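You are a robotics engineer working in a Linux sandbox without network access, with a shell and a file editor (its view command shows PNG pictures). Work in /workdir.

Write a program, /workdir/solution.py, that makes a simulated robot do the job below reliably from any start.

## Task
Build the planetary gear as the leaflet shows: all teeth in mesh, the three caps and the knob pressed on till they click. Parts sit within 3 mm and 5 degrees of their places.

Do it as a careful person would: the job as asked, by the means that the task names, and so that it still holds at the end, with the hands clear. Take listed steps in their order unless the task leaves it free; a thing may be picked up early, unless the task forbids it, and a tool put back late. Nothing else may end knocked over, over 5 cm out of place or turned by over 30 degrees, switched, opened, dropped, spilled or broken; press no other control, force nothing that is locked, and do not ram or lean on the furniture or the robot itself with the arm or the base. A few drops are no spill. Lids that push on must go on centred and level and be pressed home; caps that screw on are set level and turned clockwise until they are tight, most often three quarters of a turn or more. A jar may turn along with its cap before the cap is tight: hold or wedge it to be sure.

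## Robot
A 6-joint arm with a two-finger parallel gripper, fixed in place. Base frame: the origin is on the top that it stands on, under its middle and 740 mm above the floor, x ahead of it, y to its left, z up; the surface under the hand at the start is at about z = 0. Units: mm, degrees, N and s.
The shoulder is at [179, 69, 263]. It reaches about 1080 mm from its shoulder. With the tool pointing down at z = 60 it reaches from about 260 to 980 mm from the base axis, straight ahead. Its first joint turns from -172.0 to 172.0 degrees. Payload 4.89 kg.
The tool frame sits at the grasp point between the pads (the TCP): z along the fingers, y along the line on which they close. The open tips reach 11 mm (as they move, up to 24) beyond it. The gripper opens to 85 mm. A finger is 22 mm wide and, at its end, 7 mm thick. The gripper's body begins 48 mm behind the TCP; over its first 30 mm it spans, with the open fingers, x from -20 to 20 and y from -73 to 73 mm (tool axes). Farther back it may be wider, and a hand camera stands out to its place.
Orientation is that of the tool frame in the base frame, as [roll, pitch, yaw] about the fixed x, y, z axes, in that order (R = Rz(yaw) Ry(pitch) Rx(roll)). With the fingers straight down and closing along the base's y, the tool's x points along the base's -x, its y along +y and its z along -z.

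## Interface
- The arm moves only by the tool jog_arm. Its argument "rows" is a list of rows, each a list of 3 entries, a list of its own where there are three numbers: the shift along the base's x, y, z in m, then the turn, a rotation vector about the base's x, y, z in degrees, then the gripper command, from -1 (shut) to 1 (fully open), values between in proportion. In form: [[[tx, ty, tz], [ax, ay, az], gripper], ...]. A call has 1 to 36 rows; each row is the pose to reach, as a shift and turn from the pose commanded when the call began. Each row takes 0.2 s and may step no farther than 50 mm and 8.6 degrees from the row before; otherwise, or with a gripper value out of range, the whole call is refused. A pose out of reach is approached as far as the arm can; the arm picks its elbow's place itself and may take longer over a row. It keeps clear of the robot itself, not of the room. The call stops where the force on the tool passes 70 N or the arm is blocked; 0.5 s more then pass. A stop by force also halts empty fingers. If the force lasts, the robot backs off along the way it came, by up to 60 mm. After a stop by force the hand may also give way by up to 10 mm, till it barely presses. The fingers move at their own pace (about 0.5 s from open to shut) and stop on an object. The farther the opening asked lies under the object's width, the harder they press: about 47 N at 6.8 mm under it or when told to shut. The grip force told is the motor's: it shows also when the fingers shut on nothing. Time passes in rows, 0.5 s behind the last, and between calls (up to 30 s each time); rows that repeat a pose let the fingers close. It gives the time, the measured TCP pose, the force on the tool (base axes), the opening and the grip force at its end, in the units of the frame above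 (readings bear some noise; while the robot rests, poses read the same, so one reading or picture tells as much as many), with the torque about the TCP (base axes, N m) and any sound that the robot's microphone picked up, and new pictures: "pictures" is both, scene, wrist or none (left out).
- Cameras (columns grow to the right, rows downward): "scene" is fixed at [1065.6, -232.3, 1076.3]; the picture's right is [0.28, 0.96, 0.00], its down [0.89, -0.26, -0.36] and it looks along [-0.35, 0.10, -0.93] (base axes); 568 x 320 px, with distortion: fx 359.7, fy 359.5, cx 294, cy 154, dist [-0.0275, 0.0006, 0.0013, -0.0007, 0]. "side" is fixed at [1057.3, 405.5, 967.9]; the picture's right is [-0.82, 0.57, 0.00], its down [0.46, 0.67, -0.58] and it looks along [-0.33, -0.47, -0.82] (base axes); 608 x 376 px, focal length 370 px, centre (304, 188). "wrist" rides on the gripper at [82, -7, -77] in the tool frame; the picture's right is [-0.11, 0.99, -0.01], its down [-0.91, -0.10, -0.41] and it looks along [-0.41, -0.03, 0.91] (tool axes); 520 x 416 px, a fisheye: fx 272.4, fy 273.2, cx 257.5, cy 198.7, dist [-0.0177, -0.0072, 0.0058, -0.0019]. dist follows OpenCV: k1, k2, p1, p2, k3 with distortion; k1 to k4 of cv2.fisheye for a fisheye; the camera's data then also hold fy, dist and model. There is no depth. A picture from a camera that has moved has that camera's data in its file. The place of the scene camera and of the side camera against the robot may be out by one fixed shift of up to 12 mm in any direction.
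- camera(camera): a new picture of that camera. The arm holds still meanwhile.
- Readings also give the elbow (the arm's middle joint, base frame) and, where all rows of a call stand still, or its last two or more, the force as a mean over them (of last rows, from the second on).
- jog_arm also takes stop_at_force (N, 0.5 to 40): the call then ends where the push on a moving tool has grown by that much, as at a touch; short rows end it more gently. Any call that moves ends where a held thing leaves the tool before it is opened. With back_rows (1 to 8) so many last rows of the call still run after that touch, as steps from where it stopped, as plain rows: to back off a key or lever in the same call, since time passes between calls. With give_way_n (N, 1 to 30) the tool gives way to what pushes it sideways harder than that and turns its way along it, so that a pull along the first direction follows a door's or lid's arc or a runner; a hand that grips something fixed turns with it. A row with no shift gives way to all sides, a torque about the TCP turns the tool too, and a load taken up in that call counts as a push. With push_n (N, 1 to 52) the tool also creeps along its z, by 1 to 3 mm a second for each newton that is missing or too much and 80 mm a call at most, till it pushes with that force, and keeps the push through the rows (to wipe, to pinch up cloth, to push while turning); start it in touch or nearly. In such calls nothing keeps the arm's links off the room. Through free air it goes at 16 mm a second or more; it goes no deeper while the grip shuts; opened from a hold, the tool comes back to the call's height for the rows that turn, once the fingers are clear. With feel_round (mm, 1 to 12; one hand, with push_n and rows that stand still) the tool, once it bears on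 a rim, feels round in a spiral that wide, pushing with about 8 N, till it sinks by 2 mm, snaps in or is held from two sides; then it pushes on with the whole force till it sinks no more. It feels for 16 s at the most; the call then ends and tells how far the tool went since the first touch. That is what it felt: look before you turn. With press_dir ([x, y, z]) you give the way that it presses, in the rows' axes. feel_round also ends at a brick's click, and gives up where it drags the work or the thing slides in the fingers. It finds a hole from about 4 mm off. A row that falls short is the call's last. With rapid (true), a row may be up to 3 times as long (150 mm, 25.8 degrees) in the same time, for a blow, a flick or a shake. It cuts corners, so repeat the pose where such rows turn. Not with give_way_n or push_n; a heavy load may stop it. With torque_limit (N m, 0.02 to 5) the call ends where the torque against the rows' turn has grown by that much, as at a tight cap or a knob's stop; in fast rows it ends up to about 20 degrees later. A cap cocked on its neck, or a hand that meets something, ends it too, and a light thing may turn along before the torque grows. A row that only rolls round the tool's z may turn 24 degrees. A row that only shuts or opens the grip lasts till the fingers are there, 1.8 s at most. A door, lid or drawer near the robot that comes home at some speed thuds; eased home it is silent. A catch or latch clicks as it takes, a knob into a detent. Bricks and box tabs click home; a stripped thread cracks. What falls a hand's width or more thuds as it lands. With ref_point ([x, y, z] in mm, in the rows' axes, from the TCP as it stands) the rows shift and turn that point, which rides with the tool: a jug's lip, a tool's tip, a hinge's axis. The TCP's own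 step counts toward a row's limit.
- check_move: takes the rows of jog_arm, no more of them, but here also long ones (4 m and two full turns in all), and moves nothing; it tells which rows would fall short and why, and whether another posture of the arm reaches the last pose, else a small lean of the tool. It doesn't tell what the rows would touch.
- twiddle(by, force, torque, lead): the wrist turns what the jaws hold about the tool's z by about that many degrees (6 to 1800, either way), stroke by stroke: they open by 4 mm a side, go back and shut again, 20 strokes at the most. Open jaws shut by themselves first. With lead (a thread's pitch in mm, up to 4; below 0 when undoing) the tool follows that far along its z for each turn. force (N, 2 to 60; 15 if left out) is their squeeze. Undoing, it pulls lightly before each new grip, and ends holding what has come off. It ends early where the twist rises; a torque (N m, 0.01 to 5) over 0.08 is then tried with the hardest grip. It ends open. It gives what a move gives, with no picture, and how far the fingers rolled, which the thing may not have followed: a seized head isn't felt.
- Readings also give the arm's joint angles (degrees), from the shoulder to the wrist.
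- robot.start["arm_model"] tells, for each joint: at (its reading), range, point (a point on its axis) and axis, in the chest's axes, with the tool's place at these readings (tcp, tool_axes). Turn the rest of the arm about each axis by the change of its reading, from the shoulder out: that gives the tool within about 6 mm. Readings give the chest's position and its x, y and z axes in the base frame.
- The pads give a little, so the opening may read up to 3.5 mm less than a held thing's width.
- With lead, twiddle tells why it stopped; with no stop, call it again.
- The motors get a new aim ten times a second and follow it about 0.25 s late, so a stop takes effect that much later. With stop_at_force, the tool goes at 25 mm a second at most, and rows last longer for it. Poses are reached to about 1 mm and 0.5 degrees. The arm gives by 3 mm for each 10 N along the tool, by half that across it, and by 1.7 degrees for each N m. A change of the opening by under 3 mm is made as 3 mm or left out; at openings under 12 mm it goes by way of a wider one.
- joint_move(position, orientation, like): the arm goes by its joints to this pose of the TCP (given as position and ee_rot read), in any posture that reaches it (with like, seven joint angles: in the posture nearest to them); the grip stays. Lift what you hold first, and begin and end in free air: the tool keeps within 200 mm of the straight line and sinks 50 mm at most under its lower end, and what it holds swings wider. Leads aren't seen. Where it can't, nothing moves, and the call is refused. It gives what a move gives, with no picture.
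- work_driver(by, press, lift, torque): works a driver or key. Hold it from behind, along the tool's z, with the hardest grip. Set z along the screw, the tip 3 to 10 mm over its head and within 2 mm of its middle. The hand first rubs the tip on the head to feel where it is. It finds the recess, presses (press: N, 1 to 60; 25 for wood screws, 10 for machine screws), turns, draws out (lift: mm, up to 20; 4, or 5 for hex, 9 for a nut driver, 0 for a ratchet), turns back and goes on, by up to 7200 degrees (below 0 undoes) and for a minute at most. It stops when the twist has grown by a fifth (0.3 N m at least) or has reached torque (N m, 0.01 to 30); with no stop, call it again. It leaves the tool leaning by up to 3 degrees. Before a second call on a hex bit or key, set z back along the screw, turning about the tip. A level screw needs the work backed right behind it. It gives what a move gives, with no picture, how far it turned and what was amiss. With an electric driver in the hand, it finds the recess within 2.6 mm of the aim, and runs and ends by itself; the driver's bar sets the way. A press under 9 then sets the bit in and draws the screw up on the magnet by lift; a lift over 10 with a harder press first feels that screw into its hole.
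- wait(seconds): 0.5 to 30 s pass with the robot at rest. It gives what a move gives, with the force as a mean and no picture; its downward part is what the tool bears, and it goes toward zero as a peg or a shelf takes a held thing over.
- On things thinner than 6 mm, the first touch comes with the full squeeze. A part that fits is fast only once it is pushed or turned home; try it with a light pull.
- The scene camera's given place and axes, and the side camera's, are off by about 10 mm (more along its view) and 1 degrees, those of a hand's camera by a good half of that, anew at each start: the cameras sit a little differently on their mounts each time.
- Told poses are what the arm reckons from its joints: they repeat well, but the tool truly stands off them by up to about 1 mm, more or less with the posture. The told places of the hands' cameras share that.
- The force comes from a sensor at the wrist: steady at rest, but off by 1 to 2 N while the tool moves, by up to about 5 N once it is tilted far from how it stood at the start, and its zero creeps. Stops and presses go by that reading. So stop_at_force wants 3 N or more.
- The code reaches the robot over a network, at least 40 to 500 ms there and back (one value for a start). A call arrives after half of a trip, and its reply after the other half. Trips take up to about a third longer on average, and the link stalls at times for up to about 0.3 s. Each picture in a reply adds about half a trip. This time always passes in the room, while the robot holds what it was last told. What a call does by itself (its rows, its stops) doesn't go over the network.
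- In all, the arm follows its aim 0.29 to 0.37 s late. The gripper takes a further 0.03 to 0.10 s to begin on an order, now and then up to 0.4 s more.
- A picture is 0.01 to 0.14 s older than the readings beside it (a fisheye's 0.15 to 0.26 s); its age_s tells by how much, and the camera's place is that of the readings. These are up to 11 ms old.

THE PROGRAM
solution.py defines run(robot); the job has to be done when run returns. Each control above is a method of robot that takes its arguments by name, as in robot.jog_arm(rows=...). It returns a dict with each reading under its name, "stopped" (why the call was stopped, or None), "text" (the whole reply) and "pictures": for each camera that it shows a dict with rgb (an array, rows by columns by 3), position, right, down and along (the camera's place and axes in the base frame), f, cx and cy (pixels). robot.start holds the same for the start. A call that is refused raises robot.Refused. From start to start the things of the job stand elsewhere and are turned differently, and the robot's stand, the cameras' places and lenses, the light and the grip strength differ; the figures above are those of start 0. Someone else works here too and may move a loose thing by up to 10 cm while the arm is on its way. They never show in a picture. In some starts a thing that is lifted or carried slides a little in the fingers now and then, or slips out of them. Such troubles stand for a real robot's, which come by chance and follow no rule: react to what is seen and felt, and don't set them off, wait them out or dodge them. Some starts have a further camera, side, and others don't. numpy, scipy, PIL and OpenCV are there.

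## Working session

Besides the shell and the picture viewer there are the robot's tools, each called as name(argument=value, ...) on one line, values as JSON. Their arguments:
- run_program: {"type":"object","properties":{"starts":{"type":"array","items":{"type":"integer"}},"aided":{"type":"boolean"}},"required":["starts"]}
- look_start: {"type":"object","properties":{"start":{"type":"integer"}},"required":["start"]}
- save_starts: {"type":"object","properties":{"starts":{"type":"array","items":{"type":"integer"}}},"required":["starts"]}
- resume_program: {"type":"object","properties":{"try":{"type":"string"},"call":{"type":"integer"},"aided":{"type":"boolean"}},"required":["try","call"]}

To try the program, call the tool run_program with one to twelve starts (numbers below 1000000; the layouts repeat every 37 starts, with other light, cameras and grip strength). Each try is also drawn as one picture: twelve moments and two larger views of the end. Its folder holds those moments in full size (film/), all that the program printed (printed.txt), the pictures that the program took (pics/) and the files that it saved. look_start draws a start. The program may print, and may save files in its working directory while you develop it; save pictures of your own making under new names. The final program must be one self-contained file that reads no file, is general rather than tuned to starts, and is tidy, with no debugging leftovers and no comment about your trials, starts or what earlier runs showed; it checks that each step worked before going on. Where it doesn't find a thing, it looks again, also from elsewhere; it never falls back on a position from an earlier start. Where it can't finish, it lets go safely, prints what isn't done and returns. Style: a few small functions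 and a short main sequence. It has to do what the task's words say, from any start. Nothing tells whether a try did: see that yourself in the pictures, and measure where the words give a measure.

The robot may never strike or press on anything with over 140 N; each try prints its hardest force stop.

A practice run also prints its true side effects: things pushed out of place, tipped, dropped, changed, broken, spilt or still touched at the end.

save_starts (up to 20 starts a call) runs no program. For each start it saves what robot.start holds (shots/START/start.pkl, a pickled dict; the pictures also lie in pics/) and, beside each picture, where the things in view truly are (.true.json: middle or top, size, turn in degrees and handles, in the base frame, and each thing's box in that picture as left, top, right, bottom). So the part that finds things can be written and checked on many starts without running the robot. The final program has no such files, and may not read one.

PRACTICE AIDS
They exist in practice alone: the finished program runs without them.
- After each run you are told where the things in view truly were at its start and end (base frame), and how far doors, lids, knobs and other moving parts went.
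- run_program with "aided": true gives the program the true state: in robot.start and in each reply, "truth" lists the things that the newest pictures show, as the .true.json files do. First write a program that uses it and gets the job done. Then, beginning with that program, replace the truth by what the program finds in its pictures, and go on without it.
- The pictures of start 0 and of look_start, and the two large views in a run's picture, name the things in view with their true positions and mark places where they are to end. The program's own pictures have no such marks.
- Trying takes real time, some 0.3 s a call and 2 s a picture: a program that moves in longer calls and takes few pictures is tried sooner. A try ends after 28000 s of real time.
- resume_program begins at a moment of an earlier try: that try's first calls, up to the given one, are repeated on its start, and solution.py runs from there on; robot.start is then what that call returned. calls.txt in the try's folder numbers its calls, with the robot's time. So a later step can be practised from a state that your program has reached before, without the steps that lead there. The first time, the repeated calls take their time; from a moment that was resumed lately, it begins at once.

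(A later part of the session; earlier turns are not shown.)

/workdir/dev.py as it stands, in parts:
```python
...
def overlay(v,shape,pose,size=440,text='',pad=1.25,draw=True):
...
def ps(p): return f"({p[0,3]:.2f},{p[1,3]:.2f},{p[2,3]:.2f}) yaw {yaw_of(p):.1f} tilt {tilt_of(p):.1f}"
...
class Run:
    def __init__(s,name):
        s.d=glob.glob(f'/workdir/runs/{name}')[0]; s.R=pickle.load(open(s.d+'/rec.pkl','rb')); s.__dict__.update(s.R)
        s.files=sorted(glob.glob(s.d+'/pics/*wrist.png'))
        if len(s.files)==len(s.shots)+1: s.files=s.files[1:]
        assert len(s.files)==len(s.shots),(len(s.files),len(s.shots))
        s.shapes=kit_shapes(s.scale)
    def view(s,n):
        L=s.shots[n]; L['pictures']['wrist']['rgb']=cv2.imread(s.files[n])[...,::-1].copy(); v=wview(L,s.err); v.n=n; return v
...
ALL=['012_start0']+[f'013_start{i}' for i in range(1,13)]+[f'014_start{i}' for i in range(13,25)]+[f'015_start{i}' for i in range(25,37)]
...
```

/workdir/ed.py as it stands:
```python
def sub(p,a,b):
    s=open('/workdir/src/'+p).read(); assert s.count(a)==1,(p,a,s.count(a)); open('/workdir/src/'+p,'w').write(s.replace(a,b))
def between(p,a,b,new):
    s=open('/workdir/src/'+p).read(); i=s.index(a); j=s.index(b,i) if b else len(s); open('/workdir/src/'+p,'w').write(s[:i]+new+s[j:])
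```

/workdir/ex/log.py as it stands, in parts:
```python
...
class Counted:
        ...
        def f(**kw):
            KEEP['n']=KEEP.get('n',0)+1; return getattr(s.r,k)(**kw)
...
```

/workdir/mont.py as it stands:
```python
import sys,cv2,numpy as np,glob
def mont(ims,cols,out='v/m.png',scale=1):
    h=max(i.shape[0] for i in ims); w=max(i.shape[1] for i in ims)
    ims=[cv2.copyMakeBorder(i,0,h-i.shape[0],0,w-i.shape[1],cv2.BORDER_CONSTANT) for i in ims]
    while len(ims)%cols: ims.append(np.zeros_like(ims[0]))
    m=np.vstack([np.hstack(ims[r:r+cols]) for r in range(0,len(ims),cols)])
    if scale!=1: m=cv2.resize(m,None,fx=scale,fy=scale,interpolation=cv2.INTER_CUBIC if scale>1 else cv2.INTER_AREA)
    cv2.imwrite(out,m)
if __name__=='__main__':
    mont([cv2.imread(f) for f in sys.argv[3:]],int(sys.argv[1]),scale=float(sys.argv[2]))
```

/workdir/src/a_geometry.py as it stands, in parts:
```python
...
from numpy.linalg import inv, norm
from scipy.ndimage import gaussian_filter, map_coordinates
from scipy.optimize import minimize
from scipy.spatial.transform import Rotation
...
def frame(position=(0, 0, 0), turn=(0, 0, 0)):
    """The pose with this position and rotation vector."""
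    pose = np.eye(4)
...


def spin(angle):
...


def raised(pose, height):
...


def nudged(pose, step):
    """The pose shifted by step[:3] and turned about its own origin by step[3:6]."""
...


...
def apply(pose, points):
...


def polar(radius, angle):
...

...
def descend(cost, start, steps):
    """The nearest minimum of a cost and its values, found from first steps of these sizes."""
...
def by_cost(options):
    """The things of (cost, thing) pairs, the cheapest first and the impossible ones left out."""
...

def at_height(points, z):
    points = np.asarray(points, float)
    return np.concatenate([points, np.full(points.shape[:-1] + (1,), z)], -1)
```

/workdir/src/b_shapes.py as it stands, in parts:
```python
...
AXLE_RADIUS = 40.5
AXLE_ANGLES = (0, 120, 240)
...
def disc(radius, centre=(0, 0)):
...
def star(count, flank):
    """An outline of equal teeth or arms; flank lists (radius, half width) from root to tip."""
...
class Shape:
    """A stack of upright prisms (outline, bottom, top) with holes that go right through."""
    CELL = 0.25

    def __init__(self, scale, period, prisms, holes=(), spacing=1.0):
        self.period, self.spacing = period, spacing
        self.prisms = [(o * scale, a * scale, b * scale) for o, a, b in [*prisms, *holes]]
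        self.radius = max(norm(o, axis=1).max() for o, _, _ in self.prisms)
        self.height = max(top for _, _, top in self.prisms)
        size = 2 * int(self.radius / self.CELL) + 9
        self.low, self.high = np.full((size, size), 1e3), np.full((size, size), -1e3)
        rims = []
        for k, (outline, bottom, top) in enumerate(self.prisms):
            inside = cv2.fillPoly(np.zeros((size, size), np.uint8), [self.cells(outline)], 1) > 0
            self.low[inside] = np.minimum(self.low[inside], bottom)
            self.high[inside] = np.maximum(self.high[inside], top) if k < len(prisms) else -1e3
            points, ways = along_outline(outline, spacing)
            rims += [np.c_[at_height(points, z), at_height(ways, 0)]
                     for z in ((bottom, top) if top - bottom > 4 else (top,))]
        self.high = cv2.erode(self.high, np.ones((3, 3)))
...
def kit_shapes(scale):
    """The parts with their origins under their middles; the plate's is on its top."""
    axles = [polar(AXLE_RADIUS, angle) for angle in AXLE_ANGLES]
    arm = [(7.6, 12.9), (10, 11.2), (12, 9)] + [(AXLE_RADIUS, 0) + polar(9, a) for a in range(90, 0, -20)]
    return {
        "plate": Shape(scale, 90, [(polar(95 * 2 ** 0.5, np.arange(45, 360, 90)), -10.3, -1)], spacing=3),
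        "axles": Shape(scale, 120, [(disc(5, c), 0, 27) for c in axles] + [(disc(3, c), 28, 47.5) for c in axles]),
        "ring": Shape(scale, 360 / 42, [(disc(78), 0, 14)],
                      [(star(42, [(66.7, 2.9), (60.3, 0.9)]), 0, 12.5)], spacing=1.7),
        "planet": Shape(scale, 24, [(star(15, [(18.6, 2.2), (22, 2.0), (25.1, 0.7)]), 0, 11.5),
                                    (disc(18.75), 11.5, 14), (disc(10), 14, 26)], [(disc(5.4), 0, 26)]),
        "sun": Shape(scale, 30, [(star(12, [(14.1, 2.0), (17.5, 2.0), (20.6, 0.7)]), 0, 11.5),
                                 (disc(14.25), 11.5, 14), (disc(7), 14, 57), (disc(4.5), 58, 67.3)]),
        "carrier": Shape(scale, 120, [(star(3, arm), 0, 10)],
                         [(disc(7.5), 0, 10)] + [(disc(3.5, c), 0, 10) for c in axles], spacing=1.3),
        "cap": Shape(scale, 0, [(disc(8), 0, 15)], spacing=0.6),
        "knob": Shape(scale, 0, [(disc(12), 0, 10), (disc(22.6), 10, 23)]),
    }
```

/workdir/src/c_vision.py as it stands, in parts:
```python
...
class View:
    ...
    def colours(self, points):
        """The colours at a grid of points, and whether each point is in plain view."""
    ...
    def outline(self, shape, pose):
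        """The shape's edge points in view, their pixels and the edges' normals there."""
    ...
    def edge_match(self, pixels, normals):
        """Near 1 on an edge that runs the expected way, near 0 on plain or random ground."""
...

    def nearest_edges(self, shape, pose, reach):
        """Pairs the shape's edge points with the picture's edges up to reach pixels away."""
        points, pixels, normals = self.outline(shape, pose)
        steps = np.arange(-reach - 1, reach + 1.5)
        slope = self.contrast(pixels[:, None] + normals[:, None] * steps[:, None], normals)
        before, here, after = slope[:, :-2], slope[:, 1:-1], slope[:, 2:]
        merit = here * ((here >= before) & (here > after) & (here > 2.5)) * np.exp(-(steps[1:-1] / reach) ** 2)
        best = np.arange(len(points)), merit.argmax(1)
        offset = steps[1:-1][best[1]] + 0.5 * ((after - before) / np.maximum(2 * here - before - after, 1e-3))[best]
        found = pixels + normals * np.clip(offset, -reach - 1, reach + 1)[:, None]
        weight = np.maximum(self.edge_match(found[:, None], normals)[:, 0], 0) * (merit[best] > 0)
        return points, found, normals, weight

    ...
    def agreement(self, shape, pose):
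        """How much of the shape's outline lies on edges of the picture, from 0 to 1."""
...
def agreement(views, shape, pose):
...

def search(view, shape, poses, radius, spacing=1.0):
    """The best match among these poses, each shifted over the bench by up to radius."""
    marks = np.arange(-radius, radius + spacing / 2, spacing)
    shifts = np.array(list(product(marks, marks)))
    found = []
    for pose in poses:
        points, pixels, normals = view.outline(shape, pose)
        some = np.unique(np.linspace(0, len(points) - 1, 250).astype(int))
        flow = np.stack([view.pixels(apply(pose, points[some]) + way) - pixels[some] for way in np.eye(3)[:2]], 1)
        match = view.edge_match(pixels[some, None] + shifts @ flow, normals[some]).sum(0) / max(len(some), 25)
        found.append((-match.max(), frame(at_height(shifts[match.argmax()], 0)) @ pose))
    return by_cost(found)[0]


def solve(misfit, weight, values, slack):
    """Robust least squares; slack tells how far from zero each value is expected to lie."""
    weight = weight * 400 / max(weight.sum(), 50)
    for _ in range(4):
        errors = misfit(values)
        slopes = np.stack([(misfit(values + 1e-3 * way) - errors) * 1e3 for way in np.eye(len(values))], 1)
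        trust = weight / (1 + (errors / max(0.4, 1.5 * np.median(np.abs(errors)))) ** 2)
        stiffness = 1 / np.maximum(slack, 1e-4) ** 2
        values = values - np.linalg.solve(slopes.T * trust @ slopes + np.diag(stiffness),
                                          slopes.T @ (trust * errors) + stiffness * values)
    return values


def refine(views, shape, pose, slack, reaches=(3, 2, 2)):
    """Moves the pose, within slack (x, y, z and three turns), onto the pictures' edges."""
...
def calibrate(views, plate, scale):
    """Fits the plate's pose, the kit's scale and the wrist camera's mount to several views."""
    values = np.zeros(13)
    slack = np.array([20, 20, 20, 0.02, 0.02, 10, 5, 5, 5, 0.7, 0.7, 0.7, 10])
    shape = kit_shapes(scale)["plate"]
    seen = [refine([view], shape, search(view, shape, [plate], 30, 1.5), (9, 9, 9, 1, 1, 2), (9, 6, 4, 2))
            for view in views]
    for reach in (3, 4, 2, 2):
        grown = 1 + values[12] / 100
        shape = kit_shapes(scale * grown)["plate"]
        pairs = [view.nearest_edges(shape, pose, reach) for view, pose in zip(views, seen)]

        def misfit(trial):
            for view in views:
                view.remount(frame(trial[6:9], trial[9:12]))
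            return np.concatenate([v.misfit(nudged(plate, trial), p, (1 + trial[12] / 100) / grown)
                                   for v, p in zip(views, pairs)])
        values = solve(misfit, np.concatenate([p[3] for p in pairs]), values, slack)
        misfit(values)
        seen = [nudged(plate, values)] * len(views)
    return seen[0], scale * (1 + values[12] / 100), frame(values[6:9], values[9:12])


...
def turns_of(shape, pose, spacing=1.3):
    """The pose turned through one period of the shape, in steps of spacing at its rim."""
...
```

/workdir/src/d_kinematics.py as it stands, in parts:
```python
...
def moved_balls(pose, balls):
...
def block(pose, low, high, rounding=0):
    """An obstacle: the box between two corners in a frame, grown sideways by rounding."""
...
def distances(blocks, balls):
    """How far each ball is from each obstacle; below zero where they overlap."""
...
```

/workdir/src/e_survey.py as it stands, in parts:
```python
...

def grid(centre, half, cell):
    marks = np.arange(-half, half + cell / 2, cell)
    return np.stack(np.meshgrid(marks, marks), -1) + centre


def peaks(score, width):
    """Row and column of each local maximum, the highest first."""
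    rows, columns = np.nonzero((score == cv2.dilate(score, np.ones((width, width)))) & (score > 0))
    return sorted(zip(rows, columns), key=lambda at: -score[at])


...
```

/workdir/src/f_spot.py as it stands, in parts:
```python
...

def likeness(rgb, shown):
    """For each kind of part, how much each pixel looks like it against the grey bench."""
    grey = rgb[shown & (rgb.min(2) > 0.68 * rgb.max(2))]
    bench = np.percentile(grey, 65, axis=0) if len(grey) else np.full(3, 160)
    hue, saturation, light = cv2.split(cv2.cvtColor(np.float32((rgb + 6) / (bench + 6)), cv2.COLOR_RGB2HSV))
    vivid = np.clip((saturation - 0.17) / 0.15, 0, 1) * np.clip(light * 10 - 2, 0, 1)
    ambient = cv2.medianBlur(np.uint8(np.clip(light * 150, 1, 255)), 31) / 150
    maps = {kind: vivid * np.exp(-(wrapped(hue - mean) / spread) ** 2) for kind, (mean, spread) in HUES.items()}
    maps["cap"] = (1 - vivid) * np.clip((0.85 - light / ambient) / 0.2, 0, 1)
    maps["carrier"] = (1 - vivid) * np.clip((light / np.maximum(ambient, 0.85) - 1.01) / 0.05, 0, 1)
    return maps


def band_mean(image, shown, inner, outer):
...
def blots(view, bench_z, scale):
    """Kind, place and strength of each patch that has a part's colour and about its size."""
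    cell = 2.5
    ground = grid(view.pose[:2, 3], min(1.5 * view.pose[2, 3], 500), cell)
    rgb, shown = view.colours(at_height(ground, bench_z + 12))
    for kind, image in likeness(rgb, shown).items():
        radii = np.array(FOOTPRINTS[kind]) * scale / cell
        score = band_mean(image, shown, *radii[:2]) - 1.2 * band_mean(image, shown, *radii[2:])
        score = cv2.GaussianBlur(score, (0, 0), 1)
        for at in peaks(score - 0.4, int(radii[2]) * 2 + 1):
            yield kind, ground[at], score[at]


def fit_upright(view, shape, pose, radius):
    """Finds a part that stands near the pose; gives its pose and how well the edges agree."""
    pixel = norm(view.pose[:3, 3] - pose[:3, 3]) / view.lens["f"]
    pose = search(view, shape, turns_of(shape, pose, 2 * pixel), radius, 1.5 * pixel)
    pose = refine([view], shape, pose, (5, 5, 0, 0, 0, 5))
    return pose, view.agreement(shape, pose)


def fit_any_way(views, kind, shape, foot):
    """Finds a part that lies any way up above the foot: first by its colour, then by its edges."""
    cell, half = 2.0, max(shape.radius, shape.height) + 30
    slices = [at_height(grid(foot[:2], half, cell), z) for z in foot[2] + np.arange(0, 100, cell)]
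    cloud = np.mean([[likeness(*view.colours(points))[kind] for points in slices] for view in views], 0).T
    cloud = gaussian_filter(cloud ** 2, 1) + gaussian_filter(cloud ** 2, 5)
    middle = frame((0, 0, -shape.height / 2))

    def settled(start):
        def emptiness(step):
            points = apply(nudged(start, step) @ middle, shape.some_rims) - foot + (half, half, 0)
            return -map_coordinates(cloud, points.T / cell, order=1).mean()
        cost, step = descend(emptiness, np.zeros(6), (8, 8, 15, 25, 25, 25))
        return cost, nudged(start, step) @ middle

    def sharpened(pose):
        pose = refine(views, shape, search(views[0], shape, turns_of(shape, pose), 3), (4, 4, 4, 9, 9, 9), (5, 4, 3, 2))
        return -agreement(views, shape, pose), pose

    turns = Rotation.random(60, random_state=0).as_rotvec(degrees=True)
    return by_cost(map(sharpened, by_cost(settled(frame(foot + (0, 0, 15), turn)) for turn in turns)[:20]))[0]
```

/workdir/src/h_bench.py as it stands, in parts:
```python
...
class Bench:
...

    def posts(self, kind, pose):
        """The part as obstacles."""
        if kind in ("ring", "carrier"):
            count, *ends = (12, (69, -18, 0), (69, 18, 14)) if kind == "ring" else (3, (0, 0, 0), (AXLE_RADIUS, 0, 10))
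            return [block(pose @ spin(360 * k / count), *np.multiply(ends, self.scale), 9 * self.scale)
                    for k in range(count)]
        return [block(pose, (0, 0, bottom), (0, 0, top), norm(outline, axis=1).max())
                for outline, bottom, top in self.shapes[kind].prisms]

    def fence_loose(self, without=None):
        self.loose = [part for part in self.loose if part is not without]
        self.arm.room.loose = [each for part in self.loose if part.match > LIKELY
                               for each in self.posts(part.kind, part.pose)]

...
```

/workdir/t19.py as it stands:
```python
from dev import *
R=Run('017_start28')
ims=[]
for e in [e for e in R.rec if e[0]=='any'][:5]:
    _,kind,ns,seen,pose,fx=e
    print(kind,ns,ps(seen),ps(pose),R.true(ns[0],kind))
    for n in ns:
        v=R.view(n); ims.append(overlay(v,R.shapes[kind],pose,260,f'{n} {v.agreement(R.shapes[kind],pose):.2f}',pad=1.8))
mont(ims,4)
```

View /workdir/v/m.png

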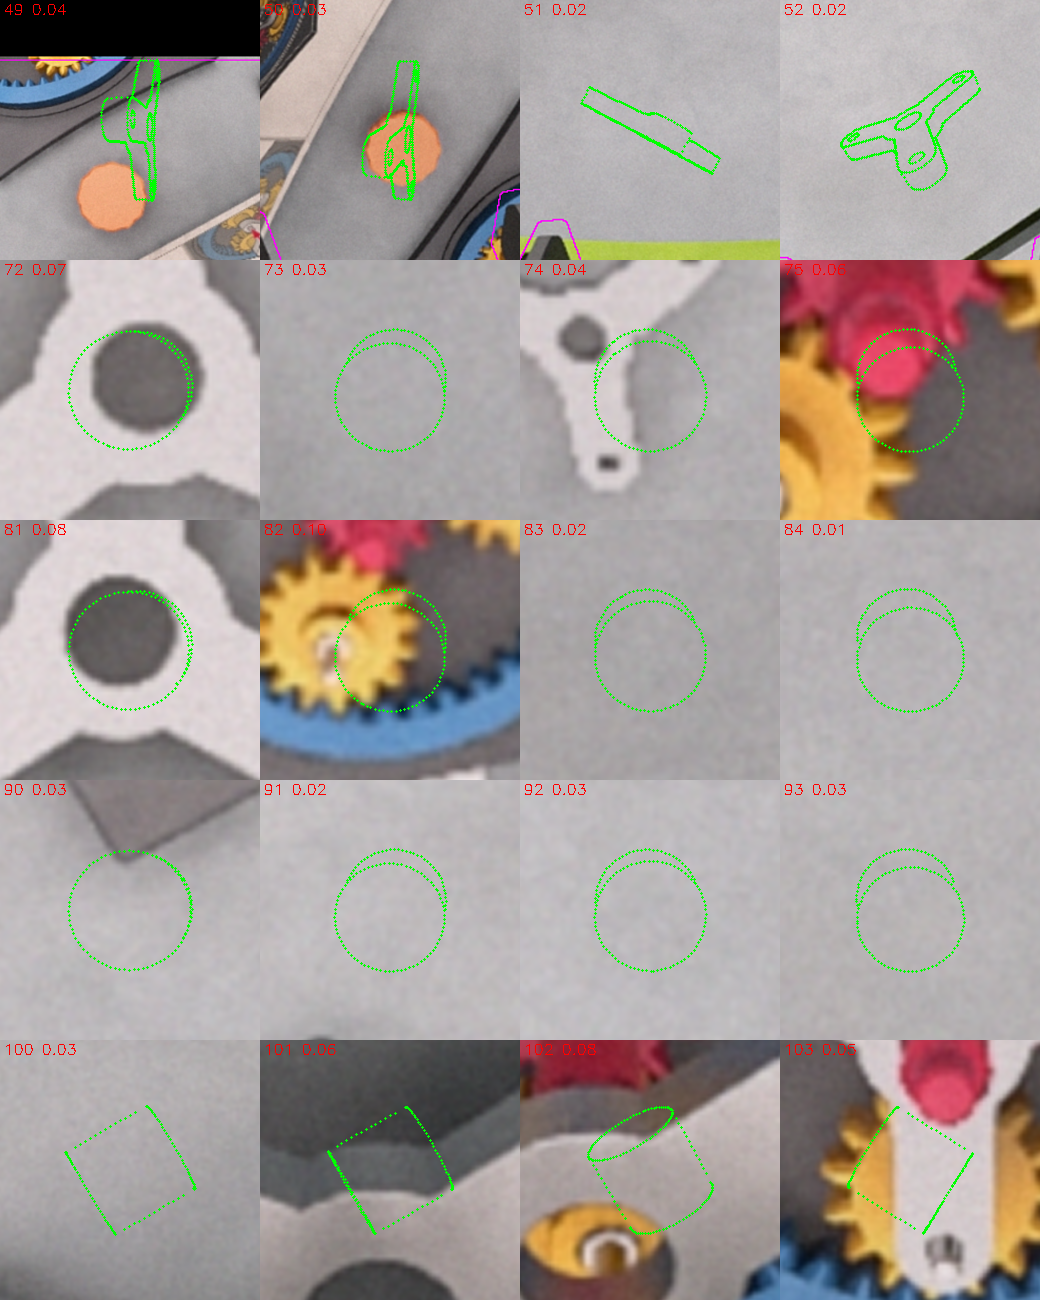

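```bash
cd /workdir && ls runs/017_start28/pics | grep wrist.png | sed -n '1,5p;25,40p' | tr '\n' ' '; python3 - <<'E'
from ed import *
sub('dev.py',"s.files=sorted(glob.glob(s.d+'/pics/*wrist.png'))","s.files=sorted(glob.glob(s.d+'/pics/*wrist.png'),key=lambda f:int(f.split('/')[-1].split('_')[0]))")
E
cat ed.py; OMP_NUM_THREADS=1 python3 t19.py >/dev/null
```

```text
000_wrist.png 004_wrist.png 007_wrist.png 012_wrist.png 015_wrist.png 1012_wrist.png 1015_wrist.png 1019_wrist.png 1022_wrist.png 1026_wrist.png 1029_wrist.png 1033_wrist.png 1036_wrist.png 1039_wrist.png 1042_wrist.png 1047_wrist.png 104_wrist.png 1050_wrist.png 1053_wrist.png 1056_wrist.png 1059_wrist.png def sub(p,a,b):
    s=open('/workdir/src/'+p).read(); assert s.count(a)==1,(p,a,s.count(a)); open('/workdir/src/'+p,'w').write(s.replace(a,b))
def between(p,a,b,new):
    s=open('/workdir/src/'+p).read(); i=s.index(a); j=s.index(b,i) if b else len(s); open('/workdir/src/'+p,'w').write(s[:i]+new+s[j:])Traceback (most recent call last):
  File "<stdin>", line 2, in <module>
  File "/workdir/ed.py", line 2, in sub
    s=open('/workdir/src/'+p).read(); assert s.count(a)==1,(p,a,s.count(a)); open('/workdir/src/'+p,'w').write(s.replace(a,b))
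      ~~~~^^^^^^^^^^^^^^^^^^^
FileNotFoundError: [Errno 2] No such file or directory: '/workdir/src/dev.py'
```

View /workdir/v/m.png

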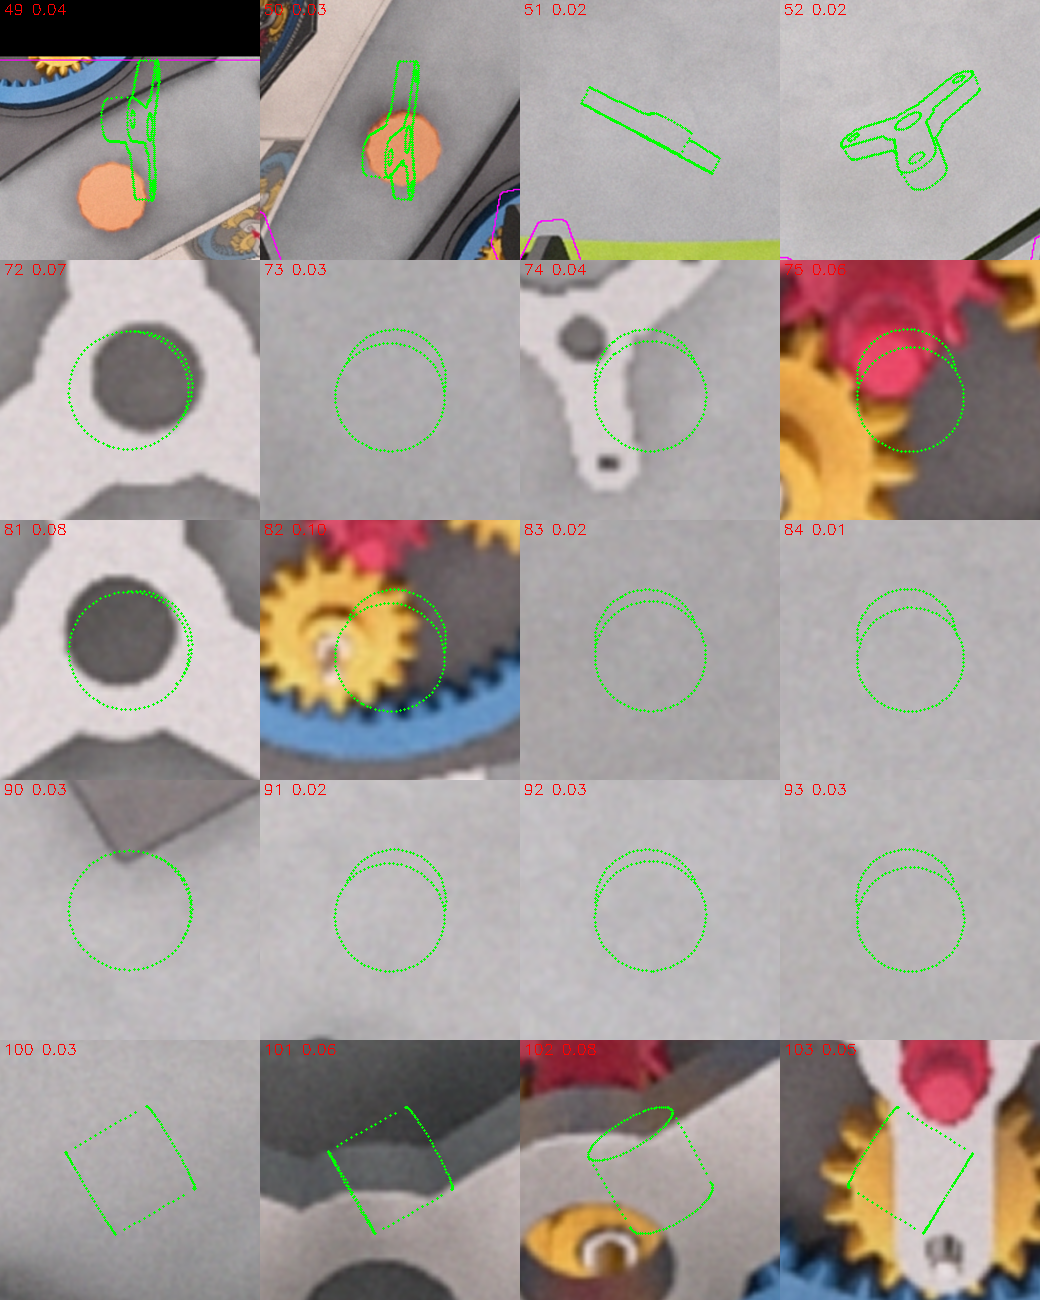

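```bash
cd /workdir && python3 - <<'E'
from ed import *
sub('../dev.py',"s.files=sorted(glob.glob(s.d+'/pics/*wrist.png'))","s.files=sorted(glob.glob(s.d+'/pics/*wrist.png'),key=lambda f:int(f.split('/')[-1].split('_')[0]))")
E
cat > t19.py <<'E'
from dev import *
ims=[]
for name,sl in (('017_start28',slice(1,4)),('017_start1',slice(0,1))):
  R=Run(name)
  for e in [e for e in R.rec if e[0]=='any'][sl]:
    _,kind,ns,seen,pose,fx=e
    for n in ns:
        v=R.view(n); ims.append(overlay(v,R.shapes[kind],pose,260,f'{n} {v.agreement(R.shapes[kind],pose):.2f}',pad=1.8))
mont(ims,4)
E
OMP_NUM_THREADS=1 python3 t19.py
```

```text
(no output)
```

View /workdir/v/m.png

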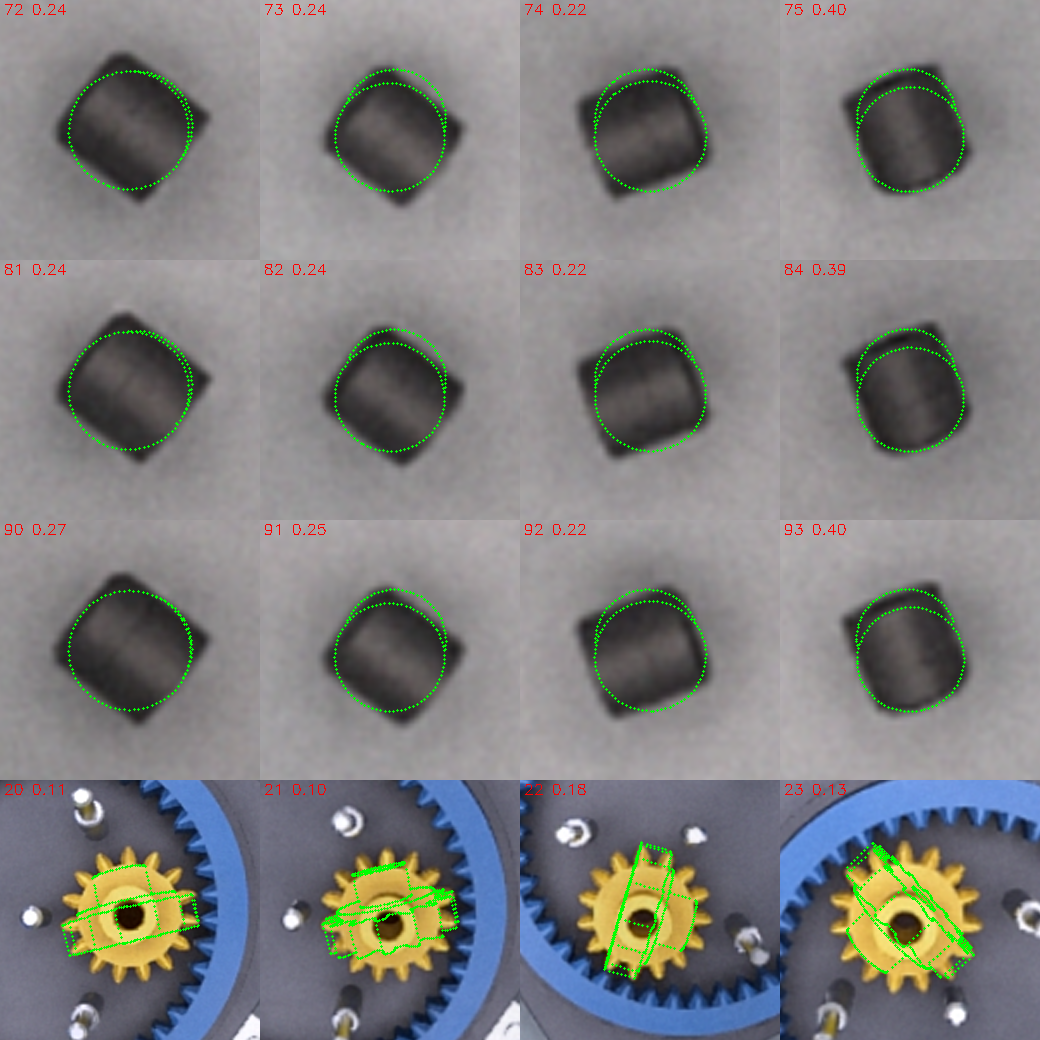

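```bash
cd /workdir && cat > t20.py <<'E'
from dev import *
ims=[]
for name in ALL[::2]+['017_start28']:
  try: R=Run(name)
  except Exception as e: continue
  E=[e for e in R.rec if e[0]=='seated' and e[1]=='carrier']
  if not E: continue
  n=E[-1][2]; v=R.view(n)
  g=grid((0,0),130,1.0); pts=apply(R.plate,at_height(g,8))
  rgb,sh=v.colours(pts); L=rgb.max(2)
  r=norm(g,axis=-1)/R.scale; m=np.abs(g).max(-1)/R.scale
  pl=np.median(L[sh&(r>88)&(m<88)]); be=np.median(L[sh&(m>110)])
  B=band_mean(L,sh,0,6); ok=cv2.erode(sh.astype(np.uint8),np.ones((15,15)))>0
  B[~ok|(m>95)]=999; at=np.unravel_index(B.argmin(),B.shape)
  caps=[]
  for e in R.rec:
    if e[0]=='table' and e[1]=='cap':
        w=R.view(e[2]); c=e[4][:3,3]+(0,0,8)
        rg,s2=w.colours(c+at_height(grid((0,0),40,1.),0)); l=rg.max(2); d=norm(grid((0,0),40,1.),axis=-1)
        caps.append(l[d<6].mean()/np.median(l[d>25]))
  print(name,'plate/bench %.2f darkest/plate %.2f darkest/bench %.2f'%(pl/be,B[at]/pl,B[at]/be),g[at],'caps/bench',np.array(caps))
  im=np.uint8(rgb[...,::-1]).copy(); cv2.circle(im,(int(at[1]),int(at[0])),8,(0,255,0),1); ims.append(im)
mont(ims[:12],4)
E
OMP_NUM_THREADS=1 python3 t20.py
```

```text
012_start0 plate/bench 0.56 darkest/plate 0.51 darkest/bench 0.29 [-55.  13.] caps/bench [0.46 0.49 0.45]
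013_start2 plate/bench 0.58 darkest/plate 0.51 darkest/bench 0.30 [-48.  27.] caps/bench [0.46 0.49 0.48 0.49]
013_start4 plate/bench 0.48 darkest/plate 0.45 darkest/bench 0.22 [-3. 63.] caps/bench [0.44 0.42 0.44]
013_start6 plate/bench 0.57 darkest/plate 0.40 darkest/bench 0.23 [-2. 65.] caps/bench [0.46 0.41 0.48]
013_start8 plate/bench 0.63 darkest/plate 0.47 darkest/bench 0.30 [-58. -25.] caps/bench [0.47 0.5  0.48]
013_start10 plate/bench 0.53 darkest/plate 0.55 darkest/bench 0.30 [-1. 61.] caps/bench [0.56 0.53 0.53 0.53]
013_start12 plate/bench 0.67 darkest/plate 0.46 darkest/bench 0.31 [  1. -58.] caps/bench [0.52 0.49 0.51]
014_start14 plate/bench 0.52 darkest/plate 0.50 darkest/bench 0.26 [  0. -62.] caps/bench [0.41 0.43 0.44]
014_start16 plate/bench 0.60 darkest/plate 0.47 darkest/bench 0.28 [  0. -56.] caps/bench [0.51 0.48 0.49]
014_start18 plate/bench 0.72 darkest/plate 0.49 darkest/bench 0.35 [20. 92.] caps/bench [0.58 0.55 0.59 0.57 0.61 0.6  0.61 0.61]
014_start20 plate/bench 0.75 darkest/plate 0.50 darkest/bench 0.38 [-57. -21.] caps/bench [0.55 0.58 0.62]
014_start22 plate/bench 0.56 darkest/plate 0.53 darkest/bench 0.30 [-52.  29.] caps/bench [0.48 0.43 0.44 0.39 0.38]
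014_start24 plate/bench 0.49 darkest/plate 0.52 darkest/bench 0.25 [-1. 58.] caps/bench [0.49 0.48 0.47]
015_start26 plate/bench 0.60 darkest/plate 0.48 darkest/bench 0.29 [-53.  31.] caps/bench [0.62 0.63 0.6 ]
015_start28 plate/bench 0.64 darkest/plate 0.53 darkest/bench 0.34 [-50.  28.] caps/bench [0.55 0.54]
015_start30 plate/bench 0.60 darkest/plate 0.46 darkest/bench 0.28 [-1. 64.] caps/bench [0.63 0.61 0.63]
015_start32 plate/bench 0.74 darkest/plate 0.46 darkest/bench 0.35 [-2. 63.] caps/bench [0.57 0.59 0.56]
015_start34 plate/bench 0.73 darkest/plate 0.29 darkest/bench 0.21 [-94. -80.] caps/bench [0.56 0.56]
015_start36 plate/bench 0.67 darkest/plate 0.53 darkest/bench 0.35 [ 56. -31.] caps/bench [0.64 0.63 0.63]
017_start28 plate/bench 0.63 darkest/plate 0.55 darkest/bench 0.35 [-55. -15.] caps/bench [0.63 0.56 0.55]
```

View /workdir/v/m.png

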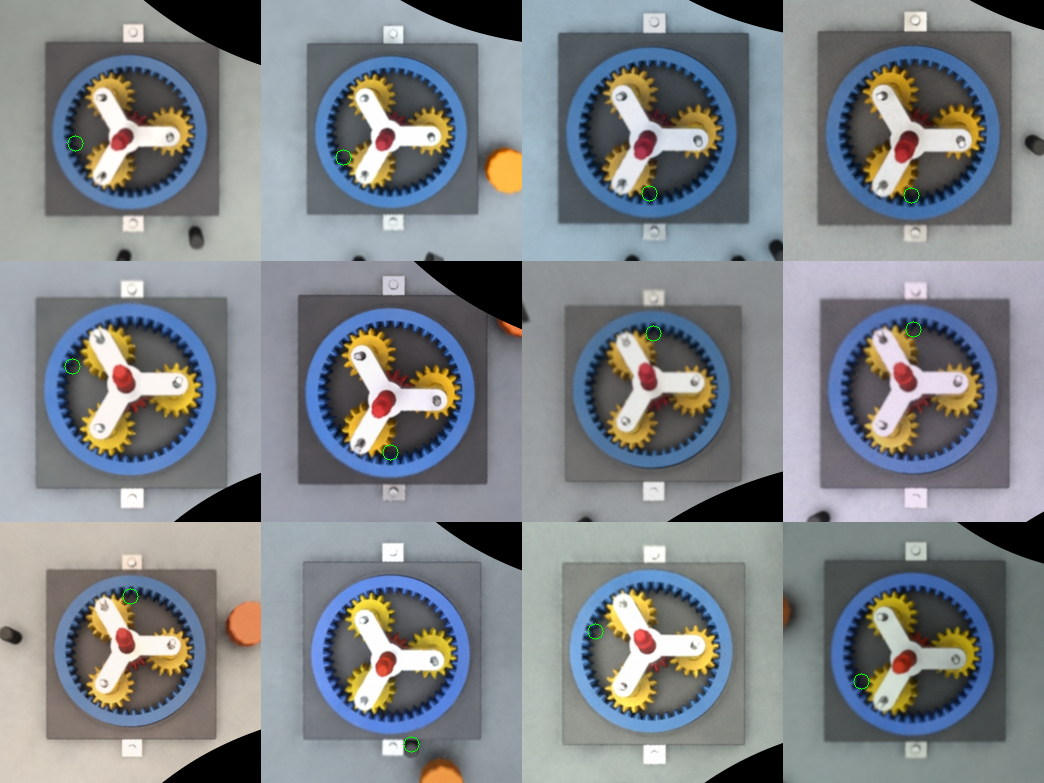

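```bash
cd /workdir && python3 - <<'E'
from ed import *
# shapes: rough convex lumps
sub('b_shapes.py','''    """A stack of upright prisms (outline, bottom, top) with holes that go right through."""
    CELL = 0.25

    def __init__(self, scale, period, prisms, holes=(), spacing=1.0):
        self.period, self.spacing = period, spacing
''','''    """A stack of upright prisms (outline, bottom, top) with holes that go right through.

    Its bulk is also given as lumps: boxes (turn, low corner, high corner) grown sideways by a radius.
    """
    CELL = 0.25

    def __init__(self, scale, period, prisms, holes=(), spacing=1.0, lumps=None):
        self.period, self.spacing = period, spacing
        lumps = lumps or [(0, (0, 0, a), (0, 0, b), norm(o, axis=1).max()) for o, a, b in prisms]
        self.lumps = [(spin(turn), *(np.multiply(size, scale) for size in sizes)) for turn, *sizes in lumps]
''')
sub('b_shapes.py','''        "ring": Shape(scale, 360 / 42, [(disc(78), 0, 14)],
                      [(star(42, [(66.7, 2.9), (60.3, 0.9)]), 0, 12.5)], spacing=1.7),''','''        "ring": Shape(scale, 360 / 42, [(disc(78), 0, 14)], [(star(42, [(66.7, 2.9), (60.3, 0.9)]), 0, 12.5)],
                      spacing=1.7, lumps=[(turn, (69, -18, 0), (69, 18, 14), 9) for turn in range(0, 360, 30)]),''')
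sub('b_shapes.py','''[(disc(3.5, c), 0, 10) for c in axles], spacing=1.3),''','''[(disc(3.5, c), 0, 10) for c in axles],
                         spacing=1.3, lumps=[(turn, (0, 0, 0), (AXLE_RADIUS, 0, 10), 9) for turn in AXLE_ANGLES]),''')
between('h_bench.py','    def posts(self','    def fence_loose','''    def posts(self, kind, pose):
        """The part as obstacles."""
        return [block(pose @ turn, *sizes) for turn, *sizes in self.shapes[kind].lumps]

''')
# search over several views
between('c_vision.py','def search(view','def solve','''def search(views, shape, poses, radius, spacing=1.0):
    """The best match among these poses, each shifted over the bench by up to radius."""
    shifts = grid(0, radius, spacing).reshape(-1, 2)
    matches = ((sum(view.shifted_match(shape, pose, shifts) for view in views), pose) for pose in poses)
    return by_cost((-match.max(), frame(at_height(shifts[match.argmax()], 0)) @ pose) for match, pose in matches)[0]


''')
sub('c_vision.py','''    def nearest_edges(''','''    def shifted_match(self, shape, pose, shifts):
        """The mean edge match along the shape's outline for each level shift of the pose."""
        points, pixels, normals = self.outline(shape, pose)
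        some = np.unique(np.linspace(0, len(points) - 1, min(250, 10 ** 6 // len(shifts))).astype(int))
        flow = np.stack([self.pixels(apply(pose, points[some]) + way) - pixels[some] for way in np.eye(3)[:2]], 1)
        return self.edge_match(pixels[some, None] + shifts @ flow, normals[some]).sum(0) / max(len(some), 25)

    def nearest_edges(''')
sub('c_vision.py','search(view, shape, [plate]','search([view], shape, [plate]')
sub('e_survey.py','search(view,','search([view],')
sub('f_spot.py','pose = search(view,','pose = search([view],')
sub('i_work.py','search(view,','search([view],')
between('e_survey.py','def grid(','def peaks','')
sub('a_geometry.py','def at_height(','''def grid(centre, half, cell):
    marks = np.arange(-half, half + cell / 2, cell)
    return np.stack(np.meshgrid(marks, marks), -1) + centre


def at_height(''')
sub('f_spot.py','def likeness(rgb, shown):','def likeness(rgb, shown, cell):')
sub('f_spot.py','255)), 31) / 150','255)), int(77 / cell) | 1) / 150')
sub('f_spot.py','likeness(rgb, shown).items()','likeness(rgb, shown, cell).items()')
between('f_spot.py','def fit_any_way',None,'''def silhouette_cost(view, kind, shape, foot):
    """A cost of poses near the foot that is the lower, the better the shape covers just the part's colour."""
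    cell = shape.radius ** 0.5 / 3
    rgb, shown = view.colours(at_height(grid(foot[:2], 70 * cell, cell), foot[2]))
    gain = np.float32((0.4 - likeness(rgb, shown, cell)[kind]) * shown * cell ** 2 / shape.radius ** 2)
    lumps = np.array([apply(turn, np.vstack([end + at_height(polar(radius, np.arange(0, 360, 30)), 0) for end in ends]))
                      for turn, *ends, radius in shape.lumps])
    eye = view.pose[:3, 3] - foot

    def cost(pose):
        rays, cover = apply(pose, lumps) - foot - eye, np.zeros(gain.shape, np.uint8)
        for lump in 70 + (eye[:2] - rays[..., :2] * eye[2] / np.minimum(rays[..., 2:], -9)) / cell:
            cv2.fillConvexPoly(cover, cv2.convexHull(np.int32(lump * 16)), 1, shift=4)
        return gain[cover > 0].sum()
    return cost


def outlined_poses(views, kind, shape, foot):
    """Poses above the foot, any way up, in which the shape covers the part's colour; the best first."""
    costs, middle = [silhouette_cost(view, kind, shape, foot) for view in views], frame((0, 0, -shape.height / 2))

    def settled(start):
        least, step = descend(lambda trial: sum(cost(nudged(start, trial) @ middle) for cost in costs),
                              np.zeros(6), (10, 10, 15, 20, 20, 20))
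        return least, nudged(start, step) @ middle
    return by_cost(settled(frame(foot + (0, 0, 20), (0, 0, way)) @ frame(turn=(0, tilt, 0)))
                   for way, tilt in product(range(0, 360, 45), (5, 60, 120, 175)))


def rolled_poses(views, shape, foot, radius, levels):
    """For each level, the best poses near the foot of a round part that stands on it or lies on it."""
    on_side = frame((0, 0, shape.radius), (0, 90, 0)) @ frame((0, 0, -shape.height / 2))
    return [search(views, shape, [frame((*foot[:2], level)) @ rest for rest in rests], radius, 1.3)
            for level, rests in product(levels, ([frame()], [spin(way) @ on_side for way in range(0, 180, 15)]))]


def sharpest(views, shape, poses):
    """Moves each rough pose onto the pictures' edges and gives the one that then agrees best."""
    poses = [search(views, shape, [raised(turned, z) for turned in turns_of(shape, pose)[:8] for z in (-2, 0, 2)], 3)
             for pose in poses]
    return max((refine(views, shape, pose, (4, 4, 4, 9, 9, 9), (4, 3, 2, 2)) for pose in poses),
               key=lambda pose: agreement(views, shape, pose))


''')
sub('a_geometry.py','from scipy.ndimage import gaussian_filter, map_coordinates\n','')
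E
cat > t19.py <<'E'
from dev import *
ims=[]
for name,sl in (('017_start28',slice(1,2)),('017_start1',slice(0,2))):
  R=Run(name)
  for e in [e for e in R.rec if e[0]=='any'][sl]:
    _,kind,ns,seen,pose,fx=e
    V=[R.view(n) for n in ns]; sh=R.shapes[kind]; t=time.time()
    if kind=='cap': P=rolled_poses(V,sh,seen[:3,3],20,[R.level,R.plate[2,3],R.plate[2,3]+14])
    else: P=outlined_poses(V,kind,sh,seen[:3,3])
    print(time.time()-t)
    for p in P[:12]: print('  ',ps(p),distances(fx,moved_balls(p,at_height(sh.some_rims,0))).min())
    P=[p for p in P if distances(fx,moved_balls(p,at_height(sh.some_rims,0))).min()>-6]
    pose=sharpest(V,sh,P[:8]); print(time.time()-t,ps(pose),agreement(V,sh,pose))
    for v in V: ims.append(overlay(v,sh,pose,260,f'{v.n} {v.agreement(sh,pose):.2f}',pad=1.8))
mont(ims,4)
E
OMP_NUM_THREADS=1 python3 t19.py
```

```text
2.289510726928711
   (601.46,157.13,-7.77) yaw 0.0 tilt 0.0 0.5000000000000568
   (599.59,150.16,-0.07) yaw 75.0 tilt 90.0 0.5007874163017618
   (600.16,155.83,3.30) yaw 0.0 tilt 0.0 11.566434228381354
   (599.59,152.76,11.00) yaw 75.0 tilt 90.0 11.567221644683116
   (600.16,158.43,17.30) yaw 0.0 tilt 0.0 25.566434228381354
   (598.29,154.06,25.00) yaw 75.0 tilt 90.0 25.567221644683116
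2.65398907661438 (600.02,150.60,-4.44) yaw 130.6 tilt 89.0 0.41748789234088796
1.0021629333496094
   (728.23,217.06,4.07) yaw 16.1 tilt 37.3 -9.61971110163936
   (735.30,216.96,14.77) yaw -17.2 tilt 143.9 -9.949650278911289
   (735.12,218.96,13.58) yaw 43.4 tilt 144.1 -9.893448303859682
   (730.87,217.85,-0.70) yaw 52.1 tilt 2.2 -5.970618057086535
   (730.96,217.94,-0.20) yaw 142.9 tilt 2.1 -5.432478817149387
   (730.10,220.44,6.62) yaw -88.0 tilt 42.3 -9.878346597015101
   (728.73,215.84,5.03) yaw 44.6 tilt 42.7 -9.819630789886691
   (731.70,219.76,3.65) yaw -133.2 tilt 36.1 -9.945964877543307
   (735.50,218.57,13.16) yaw 56.4 tilt 144.2 -9.960739368967582
   (730.94,217.93,0.55) yaw -127.4 tilt 3.3 -5.091239217645703
   (730.44,217.63,-0.63) yaw -38.4 tilt 4.3 -6.676194424493672
   (734.39,218.06,11.94) yaw 99.5 tilt 152.8 -9.392905880987517
2.617842674255371 (731.17,217.25,6.00) yaw -126.7 tilt 0.2 0.3924816912023221
0.9698030948638916
   (729.28,215.67,3.33) yaw 38.1 tilt 40.9 -9.716676468874546
   (735.05,217.43,11.88) yaw 101.8 tilt 146.8 -9.458212478538147
   (735.29,217.19,13.07) yaw -20.3 tilt 145.2 -9.768621222051221
   (727.90,217.07,2.93) yaw 15.1 tilt 40.4 -9.7277073265074
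   (733.08,220.08,5.88) yaw -149.3 tilt 44.4 -9.974473675874066
   (730.96,217.37,-1.46) yaw 52.0 tilt 1.0 -6.22005194674132
   (731.38,213.59,12.09) yaw -99.7 tilt 148.8 -9.866736021044181
   (731.23,217.95,-2.52) yaw 139.2 tilt 3.7 -8.477435096787172
   (732.77,214.01,12.87) yaw -37.5 tilt 148.7 -9.91113085998872
   (734.20,217.92,4.29) yaw -178.1 tilt 44.9 -9.598746199809149
   (730.54,217.82,-2.48) yaw 100.9 tilt 1.9 -7.651093461540622
   (734.05,219.78,12.40) yaw 64.2 tilt 147.8 -9.98240203255654Traceback (most recent call last):
  File "/workdir/t19.py", line 13, in <module>
    pose=sharpest(V,sh,P[:8]); print(time.time()-t,ps(pose),agreement(V,sh,pose))
  File "/workdir/src/f_spot.py", line 91, in sharpest
    return max((refine(views, shape, pose, (4, 4, 4, 9, 9, 9), (4, 3, 2, 2)) for pose in poses),
               key=lambda pose: agreement(views, shape, pose))
ValueError: max() iterable argument is empty
```

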